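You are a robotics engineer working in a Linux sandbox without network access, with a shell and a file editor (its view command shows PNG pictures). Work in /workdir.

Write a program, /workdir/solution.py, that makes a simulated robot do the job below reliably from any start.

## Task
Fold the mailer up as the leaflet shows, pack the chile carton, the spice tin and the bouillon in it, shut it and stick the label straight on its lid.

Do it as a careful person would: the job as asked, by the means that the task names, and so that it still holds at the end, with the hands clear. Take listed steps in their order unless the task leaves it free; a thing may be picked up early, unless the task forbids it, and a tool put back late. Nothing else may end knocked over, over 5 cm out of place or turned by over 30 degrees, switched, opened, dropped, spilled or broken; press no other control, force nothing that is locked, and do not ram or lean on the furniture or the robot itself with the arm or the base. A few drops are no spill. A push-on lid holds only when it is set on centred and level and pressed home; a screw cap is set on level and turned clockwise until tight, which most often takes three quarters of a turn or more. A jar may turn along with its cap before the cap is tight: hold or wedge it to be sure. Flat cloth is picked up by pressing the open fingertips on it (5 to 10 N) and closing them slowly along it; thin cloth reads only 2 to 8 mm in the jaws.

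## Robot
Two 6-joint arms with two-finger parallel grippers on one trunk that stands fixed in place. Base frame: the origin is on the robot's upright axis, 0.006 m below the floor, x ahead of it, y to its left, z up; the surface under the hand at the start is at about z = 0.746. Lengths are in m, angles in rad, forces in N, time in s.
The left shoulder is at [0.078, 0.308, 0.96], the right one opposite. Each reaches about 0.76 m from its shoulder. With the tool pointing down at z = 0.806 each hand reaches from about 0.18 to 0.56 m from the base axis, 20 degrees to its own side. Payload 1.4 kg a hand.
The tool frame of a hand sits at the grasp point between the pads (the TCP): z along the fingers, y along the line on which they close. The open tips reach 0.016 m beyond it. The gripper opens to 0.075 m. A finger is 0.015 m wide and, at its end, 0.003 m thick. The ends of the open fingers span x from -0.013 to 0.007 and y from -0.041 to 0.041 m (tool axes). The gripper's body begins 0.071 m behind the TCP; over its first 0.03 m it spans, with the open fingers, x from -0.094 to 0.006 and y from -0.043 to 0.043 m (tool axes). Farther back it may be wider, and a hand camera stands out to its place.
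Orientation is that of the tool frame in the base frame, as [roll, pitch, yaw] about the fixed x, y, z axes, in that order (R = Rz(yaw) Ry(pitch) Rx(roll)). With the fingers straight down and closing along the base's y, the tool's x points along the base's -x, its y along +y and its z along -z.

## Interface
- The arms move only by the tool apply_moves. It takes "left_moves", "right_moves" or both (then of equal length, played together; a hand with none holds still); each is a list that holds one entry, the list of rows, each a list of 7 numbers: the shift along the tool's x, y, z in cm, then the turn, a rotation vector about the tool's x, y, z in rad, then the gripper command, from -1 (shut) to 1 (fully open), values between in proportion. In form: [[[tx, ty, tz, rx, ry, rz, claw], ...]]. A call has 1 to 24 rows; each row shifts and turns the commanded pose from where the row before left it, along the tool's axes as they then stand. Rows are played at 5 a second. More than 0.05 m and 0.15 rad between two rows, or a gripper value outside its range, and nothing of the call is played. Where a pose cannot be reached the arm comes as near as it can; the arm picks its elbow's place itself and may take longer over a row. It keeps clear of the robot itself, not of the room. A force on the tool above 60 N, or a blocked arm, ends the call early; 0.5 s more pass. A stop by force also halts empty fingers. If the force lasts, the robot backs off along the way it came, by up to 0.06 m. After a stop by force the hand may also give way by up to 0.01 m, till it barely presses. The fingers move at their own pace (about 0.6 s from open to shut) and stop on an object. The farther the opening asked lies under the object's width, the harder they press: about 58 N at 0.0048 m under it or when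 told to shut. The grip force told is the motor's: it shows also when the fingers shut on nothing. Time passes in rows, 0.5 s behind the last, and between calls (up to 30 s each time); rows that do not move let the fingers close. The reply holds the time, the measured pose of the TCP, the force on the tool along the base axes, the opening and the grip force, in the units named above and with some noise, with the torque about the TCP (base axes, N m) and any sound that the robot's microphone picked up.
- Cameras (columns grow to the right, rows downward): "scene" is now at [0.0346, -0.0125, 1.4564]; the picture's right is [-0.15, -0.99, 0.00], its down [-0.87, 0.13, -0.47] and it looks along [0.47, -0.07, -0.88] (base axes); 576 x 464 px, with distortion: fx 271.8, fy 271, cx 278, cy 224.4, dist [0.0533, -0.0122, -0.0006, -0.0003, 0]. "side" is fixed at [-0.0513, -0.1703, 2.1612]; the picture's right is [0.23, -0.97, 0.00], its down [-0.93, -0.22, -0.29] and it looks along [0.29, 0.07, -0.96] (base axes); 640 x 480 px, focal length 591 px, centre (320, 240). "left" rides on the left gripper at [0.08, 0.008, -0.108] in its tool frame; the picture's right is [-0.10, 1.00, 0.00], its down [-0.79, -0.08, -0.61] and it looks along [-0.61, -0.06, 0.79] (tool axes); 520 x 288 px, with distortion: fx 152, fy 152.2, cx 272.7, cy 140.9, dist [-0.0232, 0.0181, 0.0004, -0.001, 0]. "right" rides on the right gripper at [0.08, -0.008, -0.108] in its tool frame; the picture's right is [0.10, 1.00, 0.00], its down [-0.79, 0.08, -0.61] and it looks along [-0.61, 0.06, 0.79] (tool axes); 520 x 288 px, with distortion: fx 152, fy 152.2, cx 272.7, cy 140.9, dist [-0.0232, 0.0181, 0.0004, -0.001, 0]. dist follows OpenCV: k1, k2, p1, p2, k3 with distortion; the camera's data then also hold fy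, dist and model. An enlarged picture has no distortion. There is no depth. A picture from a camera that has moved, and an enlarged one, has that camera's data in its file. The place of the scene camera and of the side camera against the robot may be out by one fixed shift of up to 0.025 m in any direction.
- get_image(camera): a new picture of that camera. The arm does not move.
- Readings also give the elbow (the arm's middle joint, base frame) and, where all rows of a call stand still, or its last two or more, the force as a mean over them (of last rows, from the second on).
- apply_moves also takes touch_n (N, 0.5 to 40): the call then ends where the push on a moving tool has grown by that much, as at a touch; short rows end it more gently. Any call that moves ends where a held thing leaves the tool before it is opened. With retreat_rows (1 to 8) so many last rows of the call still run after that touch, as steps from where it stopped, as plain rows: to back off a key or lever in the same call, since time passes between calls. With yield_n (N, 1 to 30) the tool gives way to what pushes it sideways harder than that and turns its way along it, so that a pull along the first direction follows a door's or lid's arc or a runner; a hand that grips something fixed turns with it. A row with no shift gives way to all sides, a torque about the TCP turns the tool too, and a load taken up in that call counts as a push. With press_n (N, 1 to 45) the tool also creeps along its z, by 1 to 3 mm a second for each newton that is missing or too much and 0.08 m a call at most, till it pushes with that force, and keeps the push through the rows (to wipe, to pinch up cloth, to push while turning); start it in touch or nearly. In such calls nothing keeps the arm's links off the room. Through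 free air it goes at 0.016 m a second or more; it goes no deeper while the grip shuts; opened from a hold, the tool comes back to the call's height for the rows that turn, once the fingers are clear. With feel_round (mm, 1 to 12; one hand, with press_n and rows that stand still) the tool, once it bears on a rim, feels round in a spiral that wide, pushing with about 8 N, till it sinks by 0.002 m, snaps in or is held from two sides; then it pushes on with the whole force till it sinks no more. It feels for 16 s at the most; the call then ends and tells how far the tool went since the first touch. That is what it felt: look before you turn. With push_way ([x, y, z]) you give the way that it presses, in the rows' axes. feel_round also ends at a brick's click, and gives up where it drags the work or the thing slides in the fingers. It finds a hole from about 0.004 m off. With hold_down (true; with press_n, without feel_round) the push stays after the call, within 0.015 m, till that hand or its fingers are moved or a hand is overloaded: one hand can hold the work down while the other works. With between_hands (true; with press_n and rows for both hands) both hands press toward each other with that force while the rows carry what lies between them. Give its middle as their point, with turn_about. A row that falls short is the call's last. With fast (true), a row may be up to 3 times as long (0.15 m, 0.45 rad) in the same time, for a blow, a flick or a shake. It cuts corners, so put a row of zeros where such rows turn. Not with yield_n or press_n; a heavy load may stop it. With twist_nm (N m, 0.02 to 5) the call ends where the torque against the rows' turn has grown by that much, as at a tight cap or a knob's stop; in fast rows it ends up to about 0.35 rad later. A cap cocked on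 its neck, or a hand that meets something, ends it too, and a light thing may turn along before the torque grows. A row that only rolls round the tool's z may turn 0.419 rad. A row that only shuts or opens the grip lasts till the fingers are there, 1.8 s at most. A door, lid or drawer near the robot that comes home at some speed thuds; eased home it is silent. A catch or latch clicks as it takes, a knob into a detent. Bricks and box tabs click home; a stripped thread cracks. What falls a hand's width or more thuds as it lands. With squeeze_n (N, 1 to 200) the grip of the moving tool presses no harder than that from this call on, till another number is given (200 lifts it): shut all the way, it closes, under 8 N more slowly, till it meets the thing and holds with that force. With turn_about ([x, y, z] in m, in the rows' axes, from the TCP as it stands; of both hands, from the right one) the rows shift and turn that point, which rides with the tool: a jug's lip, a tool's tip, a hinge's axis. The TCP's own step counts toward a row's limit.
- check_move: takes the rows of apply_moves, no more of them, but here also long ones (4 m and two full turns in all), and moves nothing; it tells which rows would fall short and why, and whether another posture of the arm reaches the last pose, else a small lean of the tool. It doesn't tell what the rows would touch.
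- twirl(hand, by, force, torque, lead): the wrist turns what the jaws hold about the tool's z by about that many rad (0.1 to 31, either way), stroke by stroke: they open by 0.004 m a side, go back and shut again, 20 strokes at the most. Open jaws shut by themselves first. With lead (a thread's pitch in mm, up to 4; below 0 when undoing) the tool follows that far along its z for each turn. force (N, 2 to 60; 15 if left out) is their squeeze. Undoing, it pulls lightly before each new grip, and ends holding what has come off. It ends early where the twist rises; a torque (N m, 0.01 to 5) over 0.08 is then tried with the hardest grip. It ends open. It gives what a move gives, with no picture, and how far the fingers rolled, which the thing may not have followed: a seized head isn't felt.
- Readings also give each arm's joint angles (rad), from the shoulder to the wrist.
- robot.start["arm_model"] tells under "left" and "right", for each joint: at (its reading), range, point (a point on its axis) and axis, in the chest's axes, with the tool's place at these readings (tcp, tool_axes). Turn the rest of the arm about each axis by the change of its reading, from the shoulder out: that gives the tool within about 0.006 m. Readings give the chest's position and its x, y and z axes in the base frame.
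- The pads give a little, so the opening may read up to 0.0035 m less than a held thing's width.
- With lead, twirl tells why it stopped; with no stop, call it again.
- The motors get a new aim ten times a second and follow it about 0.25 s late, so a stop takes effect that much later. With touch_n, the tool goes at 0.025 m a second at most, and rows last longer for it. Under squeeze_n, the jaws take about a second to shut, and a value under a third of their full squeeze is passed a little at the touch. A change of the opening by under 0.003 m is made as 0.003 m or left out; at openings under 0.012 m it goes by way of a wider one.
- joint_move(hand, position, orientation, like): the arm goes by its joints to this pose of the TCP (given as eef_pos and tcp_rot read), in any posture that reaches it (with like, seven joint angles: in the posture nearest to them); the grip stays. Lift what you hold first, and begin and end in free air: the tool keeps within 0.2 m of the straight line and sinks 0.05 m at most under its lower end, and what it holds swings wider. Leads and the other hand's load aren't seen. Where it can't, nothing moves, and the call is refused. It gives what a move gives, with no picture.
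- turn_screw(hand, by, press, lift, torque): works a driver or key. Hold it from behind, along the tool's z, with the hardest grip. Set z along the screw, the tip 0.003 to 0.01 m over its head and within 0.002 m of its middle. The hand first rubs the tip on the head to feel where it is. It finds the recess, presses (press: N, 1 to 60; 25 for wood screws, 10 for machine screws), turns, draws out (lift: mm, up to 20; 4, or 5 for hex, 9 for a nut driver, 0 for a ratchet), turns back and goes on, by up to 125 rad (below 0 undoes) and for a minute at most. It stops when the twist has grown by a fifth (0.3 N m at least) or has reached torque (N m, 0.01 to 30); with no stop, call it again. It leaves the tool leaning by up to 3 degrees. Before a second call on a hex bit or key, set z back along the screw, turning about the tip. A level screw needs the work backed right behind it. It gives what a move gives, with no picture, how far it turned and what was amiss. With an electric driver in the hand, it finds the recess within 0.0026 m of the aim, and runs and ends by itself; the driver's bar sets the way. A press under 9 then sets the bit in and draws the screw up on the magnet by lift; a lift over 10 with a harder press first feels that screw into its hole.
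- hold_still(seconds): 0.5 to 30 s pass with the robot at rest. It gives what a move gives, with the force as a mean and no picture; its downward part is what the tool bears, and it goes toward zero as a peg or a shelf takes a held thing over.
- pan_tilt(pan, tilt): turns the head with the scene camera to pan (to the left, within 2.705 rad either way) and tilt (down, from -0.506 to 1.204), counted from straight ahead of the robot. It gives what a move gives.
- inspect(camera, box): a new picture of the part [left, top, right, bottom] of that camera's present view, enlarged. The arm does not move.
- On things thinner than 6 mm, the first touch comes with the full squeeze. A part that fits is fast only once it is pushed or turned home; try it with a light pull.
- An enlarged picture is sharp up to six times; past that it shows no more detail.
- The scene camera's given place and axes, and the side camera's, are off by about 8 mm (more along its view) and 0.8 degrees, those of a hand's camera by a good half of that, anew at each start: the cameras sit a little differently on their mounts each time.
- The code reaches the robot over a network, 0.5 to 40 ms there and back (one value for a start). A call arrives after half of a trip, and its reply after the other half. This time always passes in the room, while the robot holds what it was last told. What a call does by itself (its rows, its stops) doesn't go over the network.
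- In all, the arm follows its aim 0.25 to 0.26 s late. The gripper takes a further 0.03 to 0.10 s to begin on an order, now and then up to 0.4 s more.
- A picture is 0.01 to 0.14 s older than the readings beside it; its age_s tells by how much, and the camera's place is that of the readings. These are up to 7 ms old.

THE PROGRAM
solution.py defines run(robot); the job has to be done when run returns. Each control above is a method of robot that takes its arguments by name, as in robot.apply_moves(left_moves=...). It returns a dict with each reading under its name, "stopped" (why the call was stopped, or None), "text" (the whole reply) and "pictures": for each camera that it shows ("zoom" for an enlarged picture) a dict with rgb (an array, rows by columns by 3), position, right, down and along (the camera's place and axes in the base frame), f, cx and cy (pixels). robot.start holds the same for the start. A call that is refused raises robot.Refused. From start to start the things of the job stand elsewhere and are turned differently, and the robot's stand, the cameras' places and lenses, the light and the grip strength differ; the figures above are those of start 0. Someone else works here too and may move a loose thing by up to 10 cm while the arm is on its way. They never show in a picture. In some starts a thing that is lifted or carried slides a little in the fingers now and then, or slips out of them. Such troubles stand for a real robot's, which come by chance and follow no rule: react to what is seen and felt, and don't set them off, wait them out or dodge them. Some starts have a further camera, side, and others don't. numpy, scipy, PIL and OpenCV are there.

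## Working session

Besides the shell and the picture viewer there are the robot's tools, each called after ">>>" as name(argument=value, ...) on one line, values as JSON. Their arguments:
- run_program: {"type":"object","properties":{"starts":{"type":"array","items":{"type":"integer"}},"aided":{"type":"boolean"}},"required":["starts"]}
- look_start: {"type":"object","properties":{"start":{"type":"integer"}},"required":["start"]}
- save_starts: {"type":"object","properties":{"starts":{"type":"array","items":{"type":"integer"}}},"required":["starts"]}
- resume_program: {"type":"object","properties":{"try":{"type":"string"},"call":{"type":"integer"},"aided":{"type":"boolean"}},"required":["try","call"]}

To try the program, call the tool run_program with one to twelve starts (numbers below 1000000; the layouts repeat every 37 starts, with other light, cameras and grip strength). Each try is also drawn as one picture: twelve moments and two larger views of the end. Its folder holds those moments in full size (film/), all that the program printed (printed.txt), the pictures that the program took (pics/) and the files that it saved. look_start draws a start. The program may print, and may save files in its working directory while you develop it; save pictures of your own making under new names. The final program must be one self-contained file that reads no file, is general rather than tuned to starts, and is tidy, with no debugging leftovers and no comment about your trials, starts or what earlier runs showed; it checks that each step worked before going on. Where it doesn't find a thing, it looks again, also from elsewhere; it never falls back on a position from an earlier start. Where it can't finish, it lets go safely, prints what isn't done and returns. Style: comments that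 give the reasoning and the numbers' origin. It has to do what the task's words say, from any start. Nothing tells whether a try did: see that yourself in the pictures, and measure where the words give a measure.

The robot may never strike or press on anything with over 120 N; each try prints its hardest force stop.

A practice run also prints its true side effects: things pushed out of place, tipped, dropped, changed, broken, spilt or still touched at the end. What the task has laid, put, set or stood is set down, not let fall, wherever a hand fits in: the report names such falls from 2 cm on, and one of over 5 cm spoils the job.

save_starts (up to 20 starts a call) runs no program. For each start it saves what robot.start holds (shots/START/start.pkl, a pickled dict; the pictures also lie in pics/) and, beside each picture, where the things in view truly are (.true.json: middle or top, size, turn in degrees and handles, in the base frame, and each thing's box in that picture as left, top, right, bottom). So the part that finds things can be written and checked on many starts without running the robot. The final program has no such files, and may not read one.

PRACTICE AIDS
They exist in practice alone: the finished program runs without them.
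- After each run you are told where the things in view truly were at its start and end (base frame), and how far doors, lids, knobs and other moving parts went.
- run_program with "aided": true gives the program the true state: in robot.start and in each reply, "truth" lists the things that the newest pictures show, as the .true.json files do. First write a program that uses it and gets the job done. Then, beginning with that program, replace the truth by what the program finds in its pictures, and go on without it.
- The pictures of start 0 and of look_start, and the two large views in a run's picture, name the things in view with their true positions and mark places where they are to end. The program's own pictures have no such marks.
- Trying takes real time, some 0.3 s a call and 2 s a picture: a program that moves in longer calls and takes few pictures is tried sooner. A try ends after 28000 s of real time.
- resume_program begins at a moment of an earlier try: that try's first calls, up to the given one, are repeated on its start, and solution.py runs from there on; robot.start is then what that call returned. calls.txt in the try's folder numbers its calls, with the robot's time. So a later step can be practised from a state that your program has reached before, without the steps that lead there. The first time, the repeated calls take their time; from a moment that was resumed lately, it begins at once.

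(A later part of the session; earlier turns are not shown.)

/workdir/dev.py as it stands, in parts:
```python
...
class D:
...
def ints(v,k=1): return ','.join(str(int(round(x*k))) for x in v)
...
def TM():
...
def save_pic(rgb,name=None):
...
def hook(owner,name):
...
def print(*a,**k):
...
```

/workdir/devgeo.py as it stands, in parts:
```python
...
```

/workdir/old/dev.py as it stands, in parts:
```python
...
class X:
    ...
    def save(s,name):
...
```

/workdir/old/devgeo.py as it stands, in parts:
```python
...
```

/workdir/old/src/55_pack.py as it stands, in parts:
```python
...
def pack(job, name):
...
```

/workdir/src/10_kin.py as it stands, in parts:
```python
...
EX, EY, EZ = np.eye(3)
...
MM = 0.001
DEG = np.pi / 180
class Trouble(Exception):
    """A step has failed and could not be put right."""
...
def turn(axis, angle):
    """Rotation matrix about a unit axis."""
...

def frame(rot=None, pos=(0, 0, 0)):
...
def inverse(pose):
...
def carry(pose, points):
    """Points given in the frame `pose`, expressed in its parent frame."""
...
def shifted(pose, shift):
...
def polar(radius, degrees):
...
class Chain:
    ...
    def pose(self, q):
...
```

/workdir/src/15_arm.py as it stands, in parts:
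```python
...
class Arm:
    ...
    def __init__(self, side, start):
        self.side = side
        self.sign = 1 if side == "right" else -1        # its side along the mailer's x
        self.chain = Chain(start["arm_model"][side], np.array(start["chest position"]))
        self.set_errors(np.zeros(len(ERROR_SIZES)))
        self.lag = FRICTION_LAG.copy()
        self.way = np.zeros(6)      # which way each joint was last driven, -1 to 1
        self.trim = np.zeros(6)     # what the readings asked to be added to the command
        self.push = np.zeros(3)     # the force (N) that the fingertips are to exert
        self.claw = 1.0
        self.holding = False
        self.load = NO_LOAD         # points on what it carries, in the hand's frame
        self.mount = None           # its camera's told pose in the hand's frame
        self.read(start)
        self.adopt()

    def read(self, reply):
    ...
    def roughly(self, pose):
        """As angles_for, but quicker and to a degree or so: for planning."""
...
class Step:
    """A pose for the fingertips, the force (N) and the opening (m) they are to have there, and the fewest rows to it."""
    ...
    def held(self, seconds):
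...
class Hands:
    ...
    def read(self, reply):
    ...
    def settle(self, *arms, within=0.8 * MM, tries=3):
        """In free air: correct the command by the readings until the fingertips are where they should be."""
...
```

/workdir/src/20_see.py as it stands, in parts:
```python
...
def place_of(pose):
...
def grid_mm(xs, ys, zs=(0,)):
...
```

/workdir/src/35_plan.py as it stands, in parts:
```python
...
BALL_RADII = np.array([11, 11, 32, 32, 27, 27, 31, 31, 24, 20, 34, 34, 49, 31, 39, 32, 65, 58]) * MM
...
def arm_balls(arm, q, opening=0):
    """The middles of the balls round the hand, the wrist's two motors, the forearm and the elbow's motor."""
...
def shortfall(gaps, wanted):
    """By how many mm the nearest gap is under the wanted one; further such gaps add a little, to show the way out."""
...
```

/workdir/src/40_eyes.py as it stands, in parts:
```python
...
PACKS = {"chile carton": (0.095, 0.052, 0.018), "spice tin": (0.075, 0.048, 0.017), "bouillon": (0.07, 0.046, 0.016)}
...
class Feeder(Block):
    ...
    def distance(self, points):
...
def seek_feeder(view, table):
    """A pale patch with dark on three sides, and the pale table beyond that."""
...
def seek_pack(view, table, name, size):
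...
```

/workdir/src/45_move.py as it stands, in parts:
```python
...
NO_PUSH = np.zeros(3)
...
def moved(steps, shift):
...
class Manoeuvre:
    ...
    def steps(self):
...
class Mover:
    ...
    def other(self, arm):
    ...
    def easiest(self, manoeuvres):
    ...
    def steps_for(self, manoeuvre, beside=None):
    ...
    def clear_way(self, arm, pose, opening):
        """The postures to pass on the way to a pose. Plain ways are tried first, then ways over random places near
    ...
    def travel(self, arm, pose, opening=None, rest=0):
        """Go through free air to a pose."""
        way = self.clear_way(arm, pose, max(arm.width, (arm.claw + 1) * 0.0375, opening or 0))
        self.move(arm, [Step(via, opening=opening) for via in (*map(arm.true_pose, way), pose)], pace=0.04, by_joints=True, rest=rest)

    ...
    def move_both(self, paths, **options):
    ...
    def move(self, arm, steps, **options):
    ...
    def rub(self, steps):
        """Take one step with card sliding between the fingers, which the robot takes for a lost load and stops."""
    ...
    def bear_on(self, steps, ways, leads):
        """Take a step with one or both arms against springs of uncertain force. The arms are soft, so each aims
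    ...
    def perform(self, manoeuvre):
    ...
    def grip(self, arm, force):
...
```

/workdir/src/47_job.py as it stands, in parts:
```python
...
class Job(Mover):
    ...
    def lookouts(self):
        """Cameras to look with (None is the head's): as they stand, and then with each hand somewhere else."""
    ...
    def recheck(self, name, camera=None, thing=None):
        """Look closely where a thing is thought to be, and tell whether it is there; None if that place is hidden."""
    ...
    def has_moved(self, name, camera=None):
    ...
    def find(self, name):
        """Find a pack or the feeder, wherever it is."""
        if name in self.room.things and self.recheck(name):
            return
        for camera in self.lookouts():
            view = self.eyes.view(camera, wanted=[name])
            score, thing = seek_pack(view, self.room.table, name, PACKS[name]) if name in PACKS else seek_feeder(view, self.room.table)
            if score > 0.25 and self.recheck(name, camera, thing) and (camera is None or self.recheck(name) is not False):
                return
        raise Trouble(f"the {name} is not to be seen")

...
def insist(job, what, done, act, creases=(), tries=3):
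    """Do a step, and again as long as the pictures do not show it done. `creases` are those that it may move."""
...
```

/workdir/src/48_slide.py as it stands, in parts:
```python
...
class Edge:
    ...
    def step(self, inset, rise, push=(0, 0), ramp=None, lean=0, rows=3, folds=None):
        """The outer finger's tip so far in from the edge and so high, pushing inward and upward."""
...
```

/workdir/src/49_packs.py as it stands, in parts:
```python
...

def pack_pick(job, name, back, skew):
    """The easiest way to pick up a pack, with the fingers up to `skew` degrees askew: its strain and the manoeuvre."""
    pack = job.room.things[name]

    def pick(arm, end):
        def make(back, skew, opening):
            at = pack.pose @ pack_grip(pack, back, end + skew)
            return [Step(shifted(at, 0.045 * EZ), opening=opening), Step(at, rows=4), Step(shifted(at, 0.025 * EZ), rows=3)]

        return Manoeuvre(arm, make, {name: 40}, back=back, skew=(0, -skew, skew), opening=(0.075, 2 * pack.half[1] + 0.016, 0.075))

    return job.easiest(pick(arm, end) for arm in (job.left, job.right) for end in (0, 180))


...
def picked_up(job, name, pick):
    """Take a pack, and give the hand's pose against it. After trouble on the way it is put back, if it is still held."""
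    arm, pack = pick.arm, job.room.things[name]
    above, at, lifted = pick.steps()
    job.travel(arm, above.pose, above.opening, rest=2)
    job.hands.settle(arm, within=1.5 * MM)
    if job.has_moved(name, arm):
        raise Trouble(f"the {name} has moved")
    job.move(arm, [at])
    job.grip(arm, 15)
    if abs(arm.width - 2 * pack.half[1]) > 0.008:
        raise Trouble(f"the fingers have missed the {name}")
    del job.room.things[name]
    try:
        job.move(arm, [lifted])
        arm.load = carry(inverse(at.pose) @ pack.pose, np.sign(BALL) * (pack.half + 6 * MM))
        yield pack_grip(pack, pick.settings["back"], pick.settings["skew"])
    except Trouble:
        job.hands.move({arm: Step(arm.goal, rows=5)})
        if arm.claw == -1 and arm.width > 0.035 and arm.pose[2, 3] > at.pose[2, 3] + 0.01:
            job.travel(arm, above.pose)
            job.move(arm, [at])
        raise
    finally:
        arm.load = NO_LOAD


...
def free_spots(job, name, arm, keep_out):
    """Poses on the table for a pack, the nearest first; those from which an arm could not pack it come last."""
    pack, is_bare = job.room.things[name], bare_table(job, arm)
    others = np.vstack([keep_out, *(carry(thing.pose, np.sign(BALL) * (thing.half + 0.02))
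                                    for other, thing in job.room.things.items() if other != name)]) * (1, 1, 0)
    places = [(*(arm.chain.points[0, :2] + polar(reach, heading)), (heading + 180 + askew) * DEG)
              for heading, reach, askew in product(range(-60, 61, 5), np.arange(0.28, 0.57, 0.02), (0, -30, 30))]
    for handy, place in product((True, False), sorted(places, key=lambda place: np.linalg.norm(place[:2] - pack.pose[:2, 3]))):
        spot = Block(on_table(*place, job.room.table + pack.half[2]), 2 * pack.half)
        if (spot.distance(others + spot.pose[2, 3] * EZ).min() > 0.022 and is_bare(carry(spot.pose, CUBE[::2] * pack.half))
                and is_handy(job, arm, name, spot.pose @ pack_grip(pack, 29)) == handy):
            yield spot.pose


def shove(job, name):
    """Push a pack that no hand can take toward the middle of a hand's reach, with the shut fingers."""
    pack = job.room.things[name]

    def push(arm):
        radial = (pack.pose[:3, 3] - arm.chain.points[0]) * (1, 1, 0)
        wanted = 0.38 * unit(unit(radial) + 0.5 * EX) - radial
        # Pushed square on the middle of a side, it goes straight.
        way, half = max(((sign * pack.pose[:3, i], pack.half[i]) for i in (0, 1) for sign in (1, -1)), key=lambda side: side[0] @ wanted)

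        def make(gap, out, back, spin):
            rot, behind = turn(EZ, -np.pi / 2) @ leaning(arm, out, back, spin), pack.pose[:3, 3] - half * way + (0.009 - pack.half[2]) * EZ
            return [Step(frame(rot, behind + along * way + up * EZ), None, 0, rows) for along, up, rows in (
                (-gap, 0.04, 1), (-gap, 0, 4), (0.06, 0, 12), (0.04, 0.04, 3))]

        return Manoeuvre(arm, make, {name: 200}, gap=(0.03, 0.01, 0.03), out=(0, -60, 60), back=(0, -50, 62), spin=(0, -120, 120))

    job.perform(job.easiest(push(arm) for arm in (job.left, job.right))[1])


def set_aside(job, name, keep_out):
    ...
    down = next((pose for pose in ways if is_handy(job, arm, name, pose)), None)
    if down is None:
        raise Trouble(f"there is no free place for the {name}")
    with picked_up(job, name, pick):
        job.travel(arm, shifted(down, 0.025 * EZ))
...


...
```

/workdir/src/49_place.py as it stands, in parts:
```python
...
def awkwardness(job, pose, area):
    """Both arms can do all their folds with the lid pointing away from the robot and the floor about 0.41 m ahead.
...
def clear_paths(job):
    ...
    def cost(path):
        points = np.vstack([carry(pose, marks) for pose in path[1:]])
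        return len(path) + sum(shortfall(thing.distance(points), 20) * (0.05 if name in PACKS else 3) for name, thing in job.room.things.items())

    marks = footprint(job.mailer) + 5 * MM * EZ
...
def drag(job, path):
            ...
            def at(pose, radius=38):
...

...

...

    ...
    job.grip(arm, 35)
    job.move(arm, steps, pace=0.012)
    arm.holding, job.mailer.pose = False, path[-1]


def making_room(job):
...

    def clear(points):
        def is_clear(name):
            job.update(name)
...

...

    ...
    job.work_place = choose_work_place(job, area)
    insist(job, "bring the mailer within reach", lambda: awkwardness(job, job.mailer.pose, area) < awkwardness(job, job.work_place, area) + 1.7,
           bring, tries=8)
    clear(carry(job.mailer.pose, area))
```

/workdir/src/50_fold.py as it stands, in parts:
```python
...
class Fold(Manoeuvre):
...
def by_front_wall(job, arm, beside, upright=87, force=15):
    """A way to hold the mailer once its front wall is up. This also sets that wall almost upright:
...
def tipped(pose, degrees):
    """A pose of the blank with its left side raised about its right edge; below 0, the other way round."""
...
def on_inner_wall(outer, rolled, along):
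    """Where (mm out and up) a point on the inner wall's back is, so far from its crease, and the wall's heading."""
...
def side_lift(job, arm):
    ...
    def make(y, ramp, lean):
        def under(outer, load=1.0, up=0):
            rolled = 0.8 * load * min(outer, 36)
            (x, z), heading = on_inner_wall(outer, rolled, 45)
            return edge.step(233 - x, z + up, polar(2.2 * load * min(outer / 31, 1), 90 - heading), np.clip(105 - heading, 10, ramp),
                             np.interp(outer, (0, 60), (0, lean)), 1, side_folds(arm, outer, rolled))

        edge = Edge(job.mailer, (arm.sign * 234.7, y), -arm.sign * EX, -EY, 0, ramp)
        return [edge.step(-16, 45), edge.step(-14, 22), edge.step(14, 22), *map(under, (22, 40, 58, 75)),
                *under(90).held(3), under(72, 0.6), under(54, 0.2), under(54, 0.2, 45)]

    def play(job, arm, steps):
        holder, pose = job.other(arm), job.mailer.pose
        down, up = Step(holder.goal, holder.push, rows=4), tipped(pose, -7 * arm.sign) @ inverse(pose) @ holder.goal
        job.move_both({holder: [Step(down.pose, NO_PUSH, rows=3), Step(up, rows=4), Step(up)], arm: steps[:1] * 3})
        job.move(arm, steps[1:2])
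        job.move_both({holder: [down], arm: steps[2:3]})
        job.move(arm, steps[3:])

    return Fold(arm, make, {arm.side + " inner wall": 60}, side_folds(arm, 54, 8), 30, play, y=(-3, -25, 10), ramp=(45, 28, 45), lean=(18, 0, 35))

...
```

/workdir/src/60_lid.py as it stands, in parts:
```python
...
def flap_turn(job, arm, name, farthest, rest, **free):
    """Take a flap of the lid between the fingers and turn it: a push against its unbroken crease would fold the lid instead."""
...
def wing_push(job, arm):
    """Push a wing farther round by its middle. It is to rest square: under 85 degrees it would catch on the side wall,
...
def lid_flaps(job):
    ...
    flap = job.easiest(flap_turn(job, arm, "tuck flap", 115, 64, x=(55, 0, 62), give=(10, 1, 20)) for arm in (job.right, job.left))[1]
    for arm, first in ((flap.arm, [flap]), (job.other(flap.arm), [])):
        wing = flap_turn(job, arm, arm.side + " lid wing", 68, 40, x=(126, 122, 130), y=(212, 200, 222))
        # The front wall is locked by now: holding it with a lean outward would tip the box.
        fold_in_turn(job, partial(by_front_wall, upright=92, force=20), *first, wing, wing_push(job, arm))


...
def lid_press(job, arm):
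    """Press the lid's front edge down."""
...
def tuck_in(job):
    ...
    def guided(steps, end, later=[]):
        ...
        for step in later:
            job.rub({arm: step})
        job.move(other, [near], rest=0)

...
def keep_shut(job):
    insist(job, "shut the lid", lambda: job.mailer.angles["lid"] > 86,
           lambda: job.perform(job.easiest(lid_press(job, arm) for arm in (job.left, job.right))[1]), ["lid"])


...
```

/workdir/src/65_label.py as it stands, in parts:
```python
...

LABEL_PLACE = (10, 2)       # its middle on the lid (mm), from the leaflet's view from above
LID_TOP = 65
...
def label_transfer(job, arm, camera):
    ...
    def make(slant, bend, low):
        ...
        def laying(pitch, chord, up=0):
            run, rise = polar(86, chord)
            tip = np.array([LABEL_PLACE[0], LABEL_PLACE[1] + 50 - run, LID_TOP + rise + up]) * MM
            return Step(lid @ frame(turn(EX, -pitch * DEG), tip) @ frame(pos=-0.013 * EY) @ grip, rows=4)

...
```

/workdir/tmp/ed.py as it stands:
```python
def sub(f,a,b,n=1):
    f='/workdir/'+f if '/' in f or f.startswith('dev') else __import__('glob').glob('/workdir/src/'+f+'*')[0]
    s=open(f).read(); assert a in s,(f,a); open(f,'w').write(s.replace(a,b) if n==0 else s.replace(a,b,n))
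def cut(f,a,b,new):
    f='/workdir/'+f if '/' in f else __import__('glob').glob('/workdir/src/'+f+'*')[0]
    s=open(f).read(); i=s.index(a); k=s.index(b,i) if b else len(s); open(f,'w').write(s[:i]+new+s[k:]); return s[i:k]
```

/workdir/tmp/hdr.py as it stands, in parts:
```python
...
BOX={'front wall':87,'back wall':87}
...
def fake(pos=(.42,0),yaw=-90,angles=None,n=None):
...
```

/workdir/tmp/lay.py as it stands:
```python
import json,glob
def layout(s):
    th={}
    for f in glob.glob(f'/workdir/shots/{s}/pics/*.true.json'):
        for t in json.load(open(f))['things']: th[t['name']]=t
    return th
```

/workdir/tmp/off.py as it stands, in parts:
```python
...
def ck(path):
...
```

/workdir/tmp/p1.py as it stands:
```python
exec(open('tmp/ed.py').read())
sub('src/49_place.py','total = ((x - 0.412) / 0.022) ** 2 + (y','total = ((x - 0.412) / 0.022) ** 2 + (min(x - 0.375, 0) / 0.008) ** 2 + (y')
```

```bash
cd /workdir && cat > tmp/e1.py <<'E'
exec(open('tmp/ed.py').read())
sub('50','''            rolled = 0.8 * load * min(outer, 36)
            (x, z), heading = on_inner_wall(outer, rolled, 45)
            return edge.step(233 - x, z + up, polar(2.2 * load * min(outer / 31, 1), 90 - heading), np.clip(105 - heading, 10, ramp),''',
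'''            # Once the creases of the wall's top have yielded, the tip has to bear nearer to them.
            rolled = max(0.7 * load * min(outer, 36), bent)
            (x, z), heading = on_inner_wall(outer, rolled, 33 - min(bent, 18))
            return edge.step(233 - x, z + up, polar(2.5 * load * min(outer / 31, 1), 90 - heading), np.clip(105 - heading, 10, ramp),''')
sub('50','''        return [edge.step(-16, 45), edge.step(-14, 22), edge.step(14, 22), *map(under, (22, 40, 58, 75)),
                *under(90).held(3), under(72, 0.6), under(54, 0.2), under(54, 0.2, 45)]''',
'''        bent = 2 * job.mailer.angles[arm.side + " inner wall"]
        return [edge.step(-16, 45), edge.step(-14, 21), edge.step(24, 21), *map(under, (22, 40, 58, 75)),
                *under(90).held(3), under(72, 0.6), under(52, 0.2), under(40, 0.2, 60)]''')
sub('50','''        down, up = Step(holder.goal, holder.push, rows=4), tipped(pose, -7 * arm.sign) @ inverse(pose) @ holder.goal
        job.move_both({holder: [Step(down.pose, NO_PUSH, rows=3), Step(up, rows=4), Step(up)], arm: steps[:1] * 3})
        job.move(arm, steps[1:2])
        job.move_both({holder: [down], arm: steps[2:3]})
        job.move(arm, steps[3:])''',
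'''        down, up = Step(holder.goal, holder.push, rows=4), tipped(pose, -7 * arm.sign) @ inverse(pose) @ holder.goal
        job.move_both({holder: [Step(down.pose, NO_PUSH, rows=3), Step(up, rows=4), Step(up)], arm: steps[:1] * 3})
        job.move(arm, steps[1:2])
        # The edge comes down on the sloping fingers, which push the blank aside: the holder leans against that.
        job.move_both({holder: [Step(down.pose, down.push + 1.5 * arm.sign * pose[:3, 0], rows=6)], arm: steps[2:3]})
        job.move(arm, steps[3:])
        job.move(holder, [down])''')
sub('49_place' if 0 else 'src/49_place.py','''        return len(path) + sum(shortfall(thing.distance(points), 20) * (0.05 if name in PACKS else 3) for name, thing in job.room.things.items())
''','''        # The table ends about 0.15 m from the robot's axis, and card that hangs far over catches on its edge.
        return (len(path) + 2 * shortfall(points[:, 0], 110)
                + sum(shortfall(thing.distance(points), 20) * (0.05 if name in PACKS else 3) for name, thing in job.room.things.items()))
''')
sub('src/49_place.py','''    job.move(arm, steps, pace=0.012)
    arm.holding''','''    lag = (arm.pose - arm.goal)[:3, 3] * (1, 1, 0)
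    *steps, last, opened, off = moved(steps, lag)
    job.move(arm, [*steps, last], pace=0.012)
    job.bear_on({arm: last}, {arm: np.eye(3)[:2]}, {})
    job.move(arm, [Step(arm.goal, opening=opened.opening, rows=5), off])
    arm.holding''')
sub('src/49_place.py','''    insist(job, "bring the mailer within reach", lambda: awkwardness(job, job.mailer.pose, area) < awkwardness(job, job.work_place, area) + 1.7,
           bring, tries=8)''','''    insist(job, "bring the mailer within reach", is_placed, bring, tries=8)''')
sub('src/49_place.py','''    def clear(points):
''','''    def is_placed():
        return (np.linalg.norm(place_of(inverse(job.work_place) @ job.mailer.pose) * (1, 1, 0.2)) < 0.016     # as near as the hands can bring it
                or awkwardness(job, job.mailer.pose, area) < awkwardness(job, job.work_place, area) + 1.7)

    def clear(points):
''')
sub('45','''        way = self.clear_way(arm, pose, max(arm.width, (arm.claw + 1) * 0.0375, opening or 0))
''','''        way, arm.trim = self.clear_way(arm, pose, max(arm.width, (arm.claw + 1) * 0.0375, opening or 0)), np.zeros(6)
''')
sub('15','''        self.trim = np.zeros(6)     # what the readings asked to be added to the command''','''        self.trim = np.zeros(6)     # what the readings asked to be added to the command in this posture''')
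P='src/49_packs.py'
sub(P,'''    job.move(arm, [at])
    job.grip(arm, 15)''','''    # Going down reverses some joints, which shifts the hand: it settles again just over the pack.
    job.move(arm, [Step(shifted(at.pose, 0.02 * EZ), rows=2)])
    job.hands.settle(arm, within=2 * MM)
    job.move(arm, [at])
    job.grip(arm, 15)''')
sub(P,'''    job.hands.settle(arm, within=1.5 * MM)
    if job.has_moved(name, arm):''','''    if job.has_moved(name, arm):''')
sub(P,'''    # Going down reverses some joints, which shifts the hand: it settles again just over the pack.
''','''    # Going down reverses some joints, which shifts the hand: so it settles only just over the pack.
''')
sub(P,'''    places = [(*(arm.chain.points[0, :2] + polar(reach, heading)), (heading + 180 + askew) * DEG)
              for heading, reach, askew in product(range(-60, 61, 5), np.arange(0.28, 0.57, 0.02), (0, -30, 30))]''',
'''    places = [(*(arm.chain.points[0, :2] + polar(reach, heading)), yaw) for heading in range(-60, 61, 5) for reach in np.arange(0.26, 0.57, 0.02)
              for yaw in (*np.radians(heading + np.array([180, 150, 210])), place_of(pack.pose)[2])]''')
sub(P,'''        way, half = max(((sign * pack.pose[:3, i], pack.half[i]) for i in (0, 1) for sign in (1, -1)), key=lambda side: side[0] @ wanted)
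''','''        way, half = max(((sign * pack.pose[:3, i], pack.half[i]) for i in range(is_on_edge(pack), 2) for sign in (1, -1)), key=lambda side: side[0] @ wanted)
''')
sub(P,'''pack.pose[:3, 3] - half * way + (0.009 - pack.half[2]) * EZ''','''pack.pose[:3, 3] - half * way + (pack.half[2] - 0.008) * EZ''')
sub(P,'''    """Push a pack that no hand can take toward the middle of a hand's reach, with the shut fingers."""''',
'''    """Push a pack that no hand can take toward the middle of a hand's reach, with the shut fingers. One that is on edge topples."""''')
sub(P,'''def pack_pick(job, name, back, skew):''','''def is_on_edge(pack):
    return bool(pack.half[2] > pack.half[1])


def pack_pick(job, name, back, skew):''')
sub(P,'''    return job.easiest(pick(arm, end) for arm in (job.left, job.right) for end in (0, 180))''',
'''    return (np.inf, None) if is_on_edge(pack) else job.easiest(pick(arm, end) for arm in (job.left, job.right) for end in (0, 180))''')
sub(P,'''    if down is None:
        raise Trouble(f"there is no free place for the {name}")
''','''    if down is None:
        return shove(job, name)
''')
sub('47','''        for camera in self.lookouts():
            view = self.eyes.view(camera, wanted=[name])
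            score, thing = seek_pack(view, self.room.table, name, PACKS[name]) if name in PACKS else seek_feeder(view, self.room.table)
            if score > 0.25 and self.recheck(name, camera, thing) and (camera is None or self.recheck(name) is not False):
                return
''','''        for order in ((0, 1, 2), (0, 2, 1)):        # a pack that has slipped from the fingers may stand on edge
            for camera in self.lookouts():
                view, table = self.eyes.view(camera, wanted=[name]), self.room.table
                score, thing = seek_pack(view, table, name, np.take(PACKS[name], order)) if name in PACKS else seek_feeder(view, table)
                if score > 0.25 and self.recheck(name, camera, thing) and (camera is None or self.recheck(name) is not False):
                    return
''')
sub('60','''            job.rub({arm: step})
        job.move(other, [near], rest=0)''','''            job.rub({arm: step, other: on})
        job.move(other, [near], rest=0)''')
sub('60','''    insist(job, "shut the lid", lambda: job.mailer.angles["lid"] > 86,
           lambda: job.perform(job.easiest(lid_press(job, arm) for arm in (job.left, job.right))[1]), ["lid"])''',
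'''    """The pictures tell the lid's angle only to some degrees, so it is pressed at least once."""
    press = job.easiest(lid_press(job, arm) for arm in (job.left, job.right))[1]
    insist(job, "shut the lid", lambda: press.performed and job.mailer.angles["lid"] > 86, lambda: job.perform(press), ["lid"])''')
E
python3 tmp/e1.py && (timeout 570 ./dry "[12,33,25,19]" "[making_room]")
```

```text
12 place 38,18,-88; aside c 30,54; aside s 45,58; slide -50,-129 > 36,31,-176; slide 50,-129 > 36,32,-143; slide -162,102 > 36,20,-94; slide -235,-12 > 38,18,-88 11s
19 place 41,9,-88; SHOVE; aside c 66,29; aside c 60,44; aside s 45,40; slide -235,12 > 41,9,-88 6s
25 place 41,18,-88; aside c 53,47; slide -235,12 > 41,18,-88 2s
33 place 42,24,-76; aside s 44,56; slide -162,86 > 26,18,-84; slide -162,86 > 35,26,-80; aside c 29,58; slide -235,12 > 42,24,-76 8s
```

```bash
cd /workdir && W=170 ./lq 16 484 506 | grep -v recheck;  W=170 ./lq 21 497 516 | grep -v recheck; grep -h -i "side effect\|lean\|hardest" runs/082_start{16,21,26,34}/printed.txt | cut -c1-250
```

```text
492 by_front_wall r0,-67,36 e6,-6,-5 f0,0,1 |
493 by_front_wall r0,-67,36 e1,-2,-4 f0,0,2 w2.3/33 | MAI398,58,735/-84/0
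494 by_front_wall r1,-67,32 e2,-6,-4 f1,-3,19 w2.5/34 |
498 play l-126,68,146 e1,0,2 f-2,3,-1 |
499 play l-126,68,146 e1,0,1 f-1,2,0 w2.3/30 |
!! 500 play the right forearm leant on something, up to 8 N
!! 501 play the right forearm leant on something, up to 6 N
502 play l-158,17,167 e0,2,6 f0,2,0 | MAI398,59,735/-84/0 Lw38
499 play r36,65,224 e-1,0,0 f1,1,1 |
500 play r36,65,224 e-1,1,-1 f1,0,1 w2.2/31 |
503 play r91,31,209 e1,0,1 f-1,2,-1 | lid-0.9 tuck65
510 play r126,67,145 e0,1,0 f1,3,-1 |
511 play r126,67,145 e1,1,0 f1,2,0 w2.2/31 |
!! 512 play the left forearm leant on something, up to 7 N
!! 513 play the left forearm leant on something, up to 6 N
514 play r158,13,165 e0,3,5 f0,2,-1 | Rw37
```

```bash
cd /workdir && cat > tmp/c4.py <<'E'
exec(open('tmp/hdr.py').read())
j=fake((.398,.058),-84,BOX|{'front wall':90,'back wall':90,'tuck flap':65,'right lid wing':90},n=16); [j.room.things.pop(k) for k in PACKS]
arm=j.left
wing=flap_turn(j,arm,"left lid wing",68,40,x=(126,122,130),y=(212,200,222)); st=j.steps_for(wing); j.mailer.angles|=wing.leaves; st2=j.steps_for(wing_push(j,arm)); j.mailer.angles['left lid wing']=0
by_front_wall(j,j.right,st+st2,92,20); st=j.steps_for(wing); print(wing.settings)
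M=inverse(j.mailer.pose)
R=arm_balls(j.right,j.right.aim); print('R',[ints(b,1000) for b in carry(M,R)[4:]])
for s in st[1:7]:
    q=arm.roughly(s.pose)[0]; L=arm_balls(arm,q); g=np.linalg.norm(L[:,None]-R,axis=-1)-BALL_RADII-BALL_RADII[:,None]; i=np.unravel_index(g.argmin(),g.shape)
    print(s.folds,i[0],i[1],int(g.min()*1000),q.round(2))
print('L',[ints(b,1000) for b in carry(M,L)[4:]])
E
python3 tmp/c4.py; sed -n 499,503p runs/082_start16/calls.txt | cut -c1-200; ls runs/082_start16/film
```

```text
plan r by_front_wall x=0 lean=27 | tuck:12 (4s)
{'lean': np.float64(58.0), 'x': np.float64(126.0), 'y': np.float64(212.0)}
R ['-27,-80,152', '-27,-42,151', '33,-78,127', '33,-46,126', '139,-62,124', '92,-61,142', '25,-60,187', '45,-58,227', '56,-75,290', '-5,-7,240', '77,-99,325', '111,-137,378', '154,-185,449', '218,-213,428']
{'left lid wing': 0, 'lid': 0.0} 5 13 109 [-0.05  0.48  1.76  0.82  0.56 -1.47]
{'left lid wing': np.float64(30.0), 'lid': 0.0} 5 13 83 [ 0.03  0.1   2.37 -0.11  0.84 -0.6 ]
{'left lid wing': np.float64(42.666666666666664), 'lid': 0.0} 5 13 70 [ 0.13  0.01  2.51 -0.3   1.08 -0.34]
{'left lid wing': np.float64(55.33333333333333), 'lid': 0.0} 5 13 55 [ 0.25 -0.04  2.59 -0.4   1.36 -0.13]
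{'left lid wing': np.float64(68.0), 'lid': 0.0} 5 13 39 [ 0.39 -0.05  2.6  -0.41  1.67  0.06]
{'left lid wing': np.float64(68.0), 'lid': 0.0} 5 13 39 [ 0.39 -0.05  2.6  -0.41  1.67  0.06]
L ['-136,8,258', '-101,-6,258', '-148,-29,206', '-118,-41,206', '-166,-118,148', '-155,-89,188', '-142,-58,261', '-156,-93,286', '-184,-141,320', '-135,-52,342', '-197,-165,359', '-216,-201,420', '-242,-248,499', '-247,-320,489']
499 1027.2 s apply_moves
500 1032.6 s apply_moves
501 1037.9 s apply_moves
502 1042.5 s apply_moves
503 1046.9 s apply_moves
00_0s.png
01_33s.png
02_84s.png
03_135s.png
04_164s.png
05_263s.png
06_448s.png
07_563s.png
08_705s.png
09_884s.png
10_1094s.png
11_1334s.png
```

```bash
cd /workdir && cat > tmp/c5.py <<'E'
exec(open('tmp/off.py').read())
for s in (34,16,21):
    j=ck(f'082_start{s}/labelling'); t=D.truth
    if s==34: print({k:v for k,v in t['label'].items() if k!='box'}); print({k:v for k,v in t['mailer lid'].items() if k!='box'}); print(list(t))
    G=inverse(TM())@frame(turn(EZ,t['label']['yaw']*DEG),t['label']['centre']); print(s,ints(G[:3,3],1000),place_of(G)[2]/DEG,t['mailer lid']['now'],t['mailer back wall']['now'],t['mailer front wall']['now'])
E
python3 tmp/c5.py
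```

```text
{'name': 'label', 'centre': [0.379, -0.013, 0.799], 'size': [0.07, 0.1, 0.0], 'yaw': -87.0, 'tilt': 2, 'foot_top_z': [0.797, 0.801], 'n': 667}
{'name': 'mailer lid', 'centre': [0.383, -0.001, 0.797], 'moves': 'turns', 'axis': [0.04, -1.0, 0.0], 'pivot': [0.448, 0.002, 0.799], 'now': 90.9, 'shut_open': [90.0, 0.0], 'n': 662}
['mailer', 'chile carton', 'mailer inside', 'spice tin', 'bouillon', 'label', 'mailer left inner wall', 'mailer left wall top', 'mailer right back ear', 'mailer left outer wall', 'mailer left front ear', 'mailer back wall', 'mailer right lid wing', 'mailer right outer wall', 'mailer lid', 'mailer right wall top', 'label feeder', 'mailer right inner wall', 'mailer front wall', 'mailer left back ear', 'mailer left lid wing', 'mailer tuck flap', 'mailer right front ear', 'instruction leaflet']
34 12,-3,63 0.6656239651808099 90.9 91.2 89.2
16 8,-4,63 -1.0734078480071816 90.9 91.1 89.2
21 18,-4,62 -0.1922154421835551 90.9 91.1 89.3
```

```bash
cd /workdir; ls pics | head -20 | tr '\n' ' '; ls runs | head -5 | tr '\n' ' '; ls runs/00[123]*/pics | head -30 | tr '\n' ' '
```

```text
003_start0 004_start6 005_start6 006_start6 007_start6 000_left.json 000_left.png 000_right.json 000_right.png 000_scene.json 000_scene.png 000_side.json 000_side.png 003_scene.json 003_scene.png 004_side.json 004_side.png 005_zoom.json 005_zoom.png 006_zoom.json 006_zoom.png 007_zoom.json 007_zoom.png 008_zoom.json 008_zoom.png 009_zoom.json 009_zoom.png 010_zoom.json 010_zoom.png 011_zoom.json 011_zoom.png 012_zoom.json 012_zoom.png 013_zoom.json 013_zoom.png 
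```

```bash
cd /workdir && python3 - <<'E'
from PIL import Image
import glob
fs=sorted(glob.glob('runs/00[34]*/pics/*zoom.png'))[:18]
W=Image.new('RGB',(6*170,3*130))
for i,f in enumerate(fs): W.paste(Image.open(f).resize((168,128)),(i%6*170,i//6*130))
W.save('tmp/a.png'); print([f[5:8]+f[-12:-9] for f in fs])
E
```

```text
['003005', '003006', '003007', '003008', '003009', '003010', '003011', '003012', '003013', '004003', '004004', '004007', '004009', '004010']
```

View /workdir/tmp/a.png

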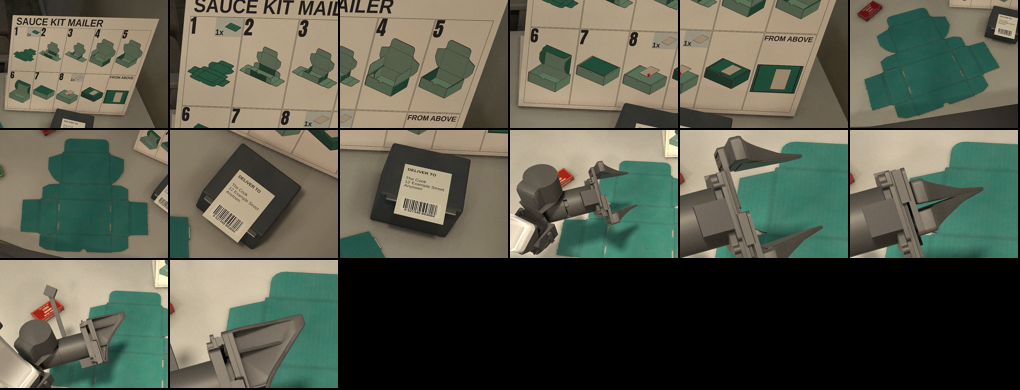

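```bash
cd /workdir && python3 - <<'E'
import cv2,numpy as np
from PIL import Image
im=np.array(Image.open('runs/003_start0/pics/009_zoom.png').convert('RGB')); h,w=im.shape[:2]
c=im[int(h*.42):int(h*.82),int(w*.38):int(w*.76)]
f=c.astype(float); teal=np.uint8((f[...,1]-f[...,0]>8)|(f.sum(-1)<120))
cs,hi=cv2.findContours(teal,cv2.RETR_CCOMP,cv2.CHAIN_APPROX_NONE)
o=sorted(cs,key=cv2.contourArea)[::-1][:2]
def quad(p):
    p=p[:,0].astype(np.float32); return np.array([p[(p@d).argmax()] for d in ((-1,-1),(1,-1),(1,1),(-1,1))])
a,b=map(quad,o)
H=cv2.getPerspectiveTransform(a,np.float32([(-105,68),(105,68),(105,-68),(-105,-68)]))
L=cv2.perspectiveTransform(b[None],H)[0]; print(L.round(1),L.mean(0))
Image.fromarray(c).resize((c.shape[1]*2,c.shape[0]*2)).save('tmp/a.png')
E
```

```text
[[-14.6  50.6]
 [ 52.5  52.2]
 [ 56.9 -48.8]
 [-13.5 -50.7]] [20.303873   0.8265581]
```

View /workdir/tmp/a.png

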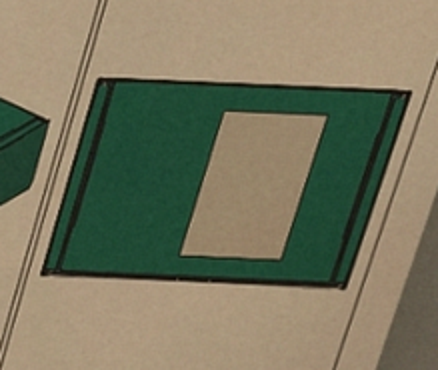

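```bash
cd /workdir && cat > tmp/e1.py <<'E'
exec(open('tmp/ed.py').read())
sub('65','LABEL_PLACE = (10, 2) ','LABEL_PLACE = (20, 1) ')
sub('65','run, rise = polar(86, chord)','run, rise = polar(86, chord)')
sub('65','LABEL_PLACE[1] + 50 - run','LABEL_PLACE[1] + 54 - run')
sub('60','''    for arm, first in ((flap.arm, [flap]), (job.other(flap.arm), [])):''','''    for arm, first in ((job.other(flap.arm), []), (flap.arm, [flap])):      # once bent, the flap is in the holding arm's way''')
sub('60','upright=92, force=20','upright=91, force=20')
E
python3 tmp/e1.py; cat exp/full.py; (timeout 570 ./dry "range(37)" "[shut,labelling]" | sed 's/place [-0-9,]*; //' | cut -c1-110)
```

```text
@hook(None,'label_offset')
def _(old,j):
    r=old(j); say('label offset',None if r is None else ints(r*(1000,1000,1/DEG))); return r
def run(robot):
    phases(begin(robot), *STAGES.values())
@hook(None,'lid_flaps')
def _(old,j): old(j); checkpoint('lid_flaps')
0 at 41,0,-88; L r 0,26,39 10s
1 at 41,0,-88; L r 0,20,39 12s
2 at 41,7,-88; L r 0,57,39 12s
3 at 41,0,-88; L r 25,40,39; L r 4,41,32; TURN -70 25s
4 at 41,-2,-88; L r -10,36,38 11s
5 at 42,-6,-88; L r 16,20,37 14s
6 at 41,0,-88; L r 0,20,39 13s
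7 at 41,0,-88; L r 0,33,40 32s
8 at 41,6,-88; L r 0,26,39 9s
9 at 41,0,-88; L r 0,31,38 9s
10 at 41,0,-88; L r 0,46,36 32s
11 at 41,0,-88; L r 0,20,39 12s
12 at 41,3,-88; L r 16,28,39 9s
13 at 41,-2,-88; L r 21,20,35 11s
14 at 41,0,-88; label_transfer r reach:13; L r 20,66,37; L r 5,75,32; TURN -70 23s
15 at 41,0,-88; L r -16,36,37 12s
16 at 41,3,-88; L r 0,20,39 9s
17 at 41,0,-88; L r 0,46,39 9s
18 at 41,0,-88; L r 0,20,39 9s
19 at 41,0,-88; L r 16,33,39 9s
20 at 41,4,-88; L r 0,20,39 8s
21 at 41,0,-88; L r 25,37,37 14s
22 at 42,4,-88; L r 0,33,37 12s
23 at 41,0,-88; L r 25,16,39; L r 0,20,32; TURN -70 23s
24 at 41,0,-88; L r 0,30,37 12s
25 at 40,6,-88; L r 0,17,40 10s
26 at 41,0,-88; label_transfer r plate:45; L r -18,75,33; label_transfer r plate:40; L r -25,75,45; label_tran
27 at 41,0,-88; L r 0,20,39 9s
28 at 40,0,-88; label_transfer r reach:15; L r 25,43,43; L r 0,20,39; TURN -70 24s
29 at 41,1,-88; L r 0,26,39 10s
30 at 42,-6,-88; L r 0,36,34 14s
31 at 41,0,-88; L r 0,48,39 14s
32 at 41,0,-88; L r -5,52,36 13s
33 at 41,13,-88; L l 21,20,32 14s
34 at 41,0,-88; L r 0,20,39 9s
35 at 41,0,-88; L r 25,50,41; L r 0,52,35; TURN -70 24s
36 at 41,0,-88; L r -13,33,37 12s
```

```bash
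cd /workdir && cat >> exp/full.py <<'E'
@hook(None,'calibrate')
def _(old,j):
    old(j)
    if 'leaflet' in j.room.things:
        v=j.eyes.view(None,carry(j.room.things['leaflet'].pose,grid_mm((100,230),(-160,-10),(40,)))); save_pic(np.uint8(np.clip(v.rgb*220,0,255)),'leaf.png')
E
./mk exp/full.py
```

```text
(no output)
```

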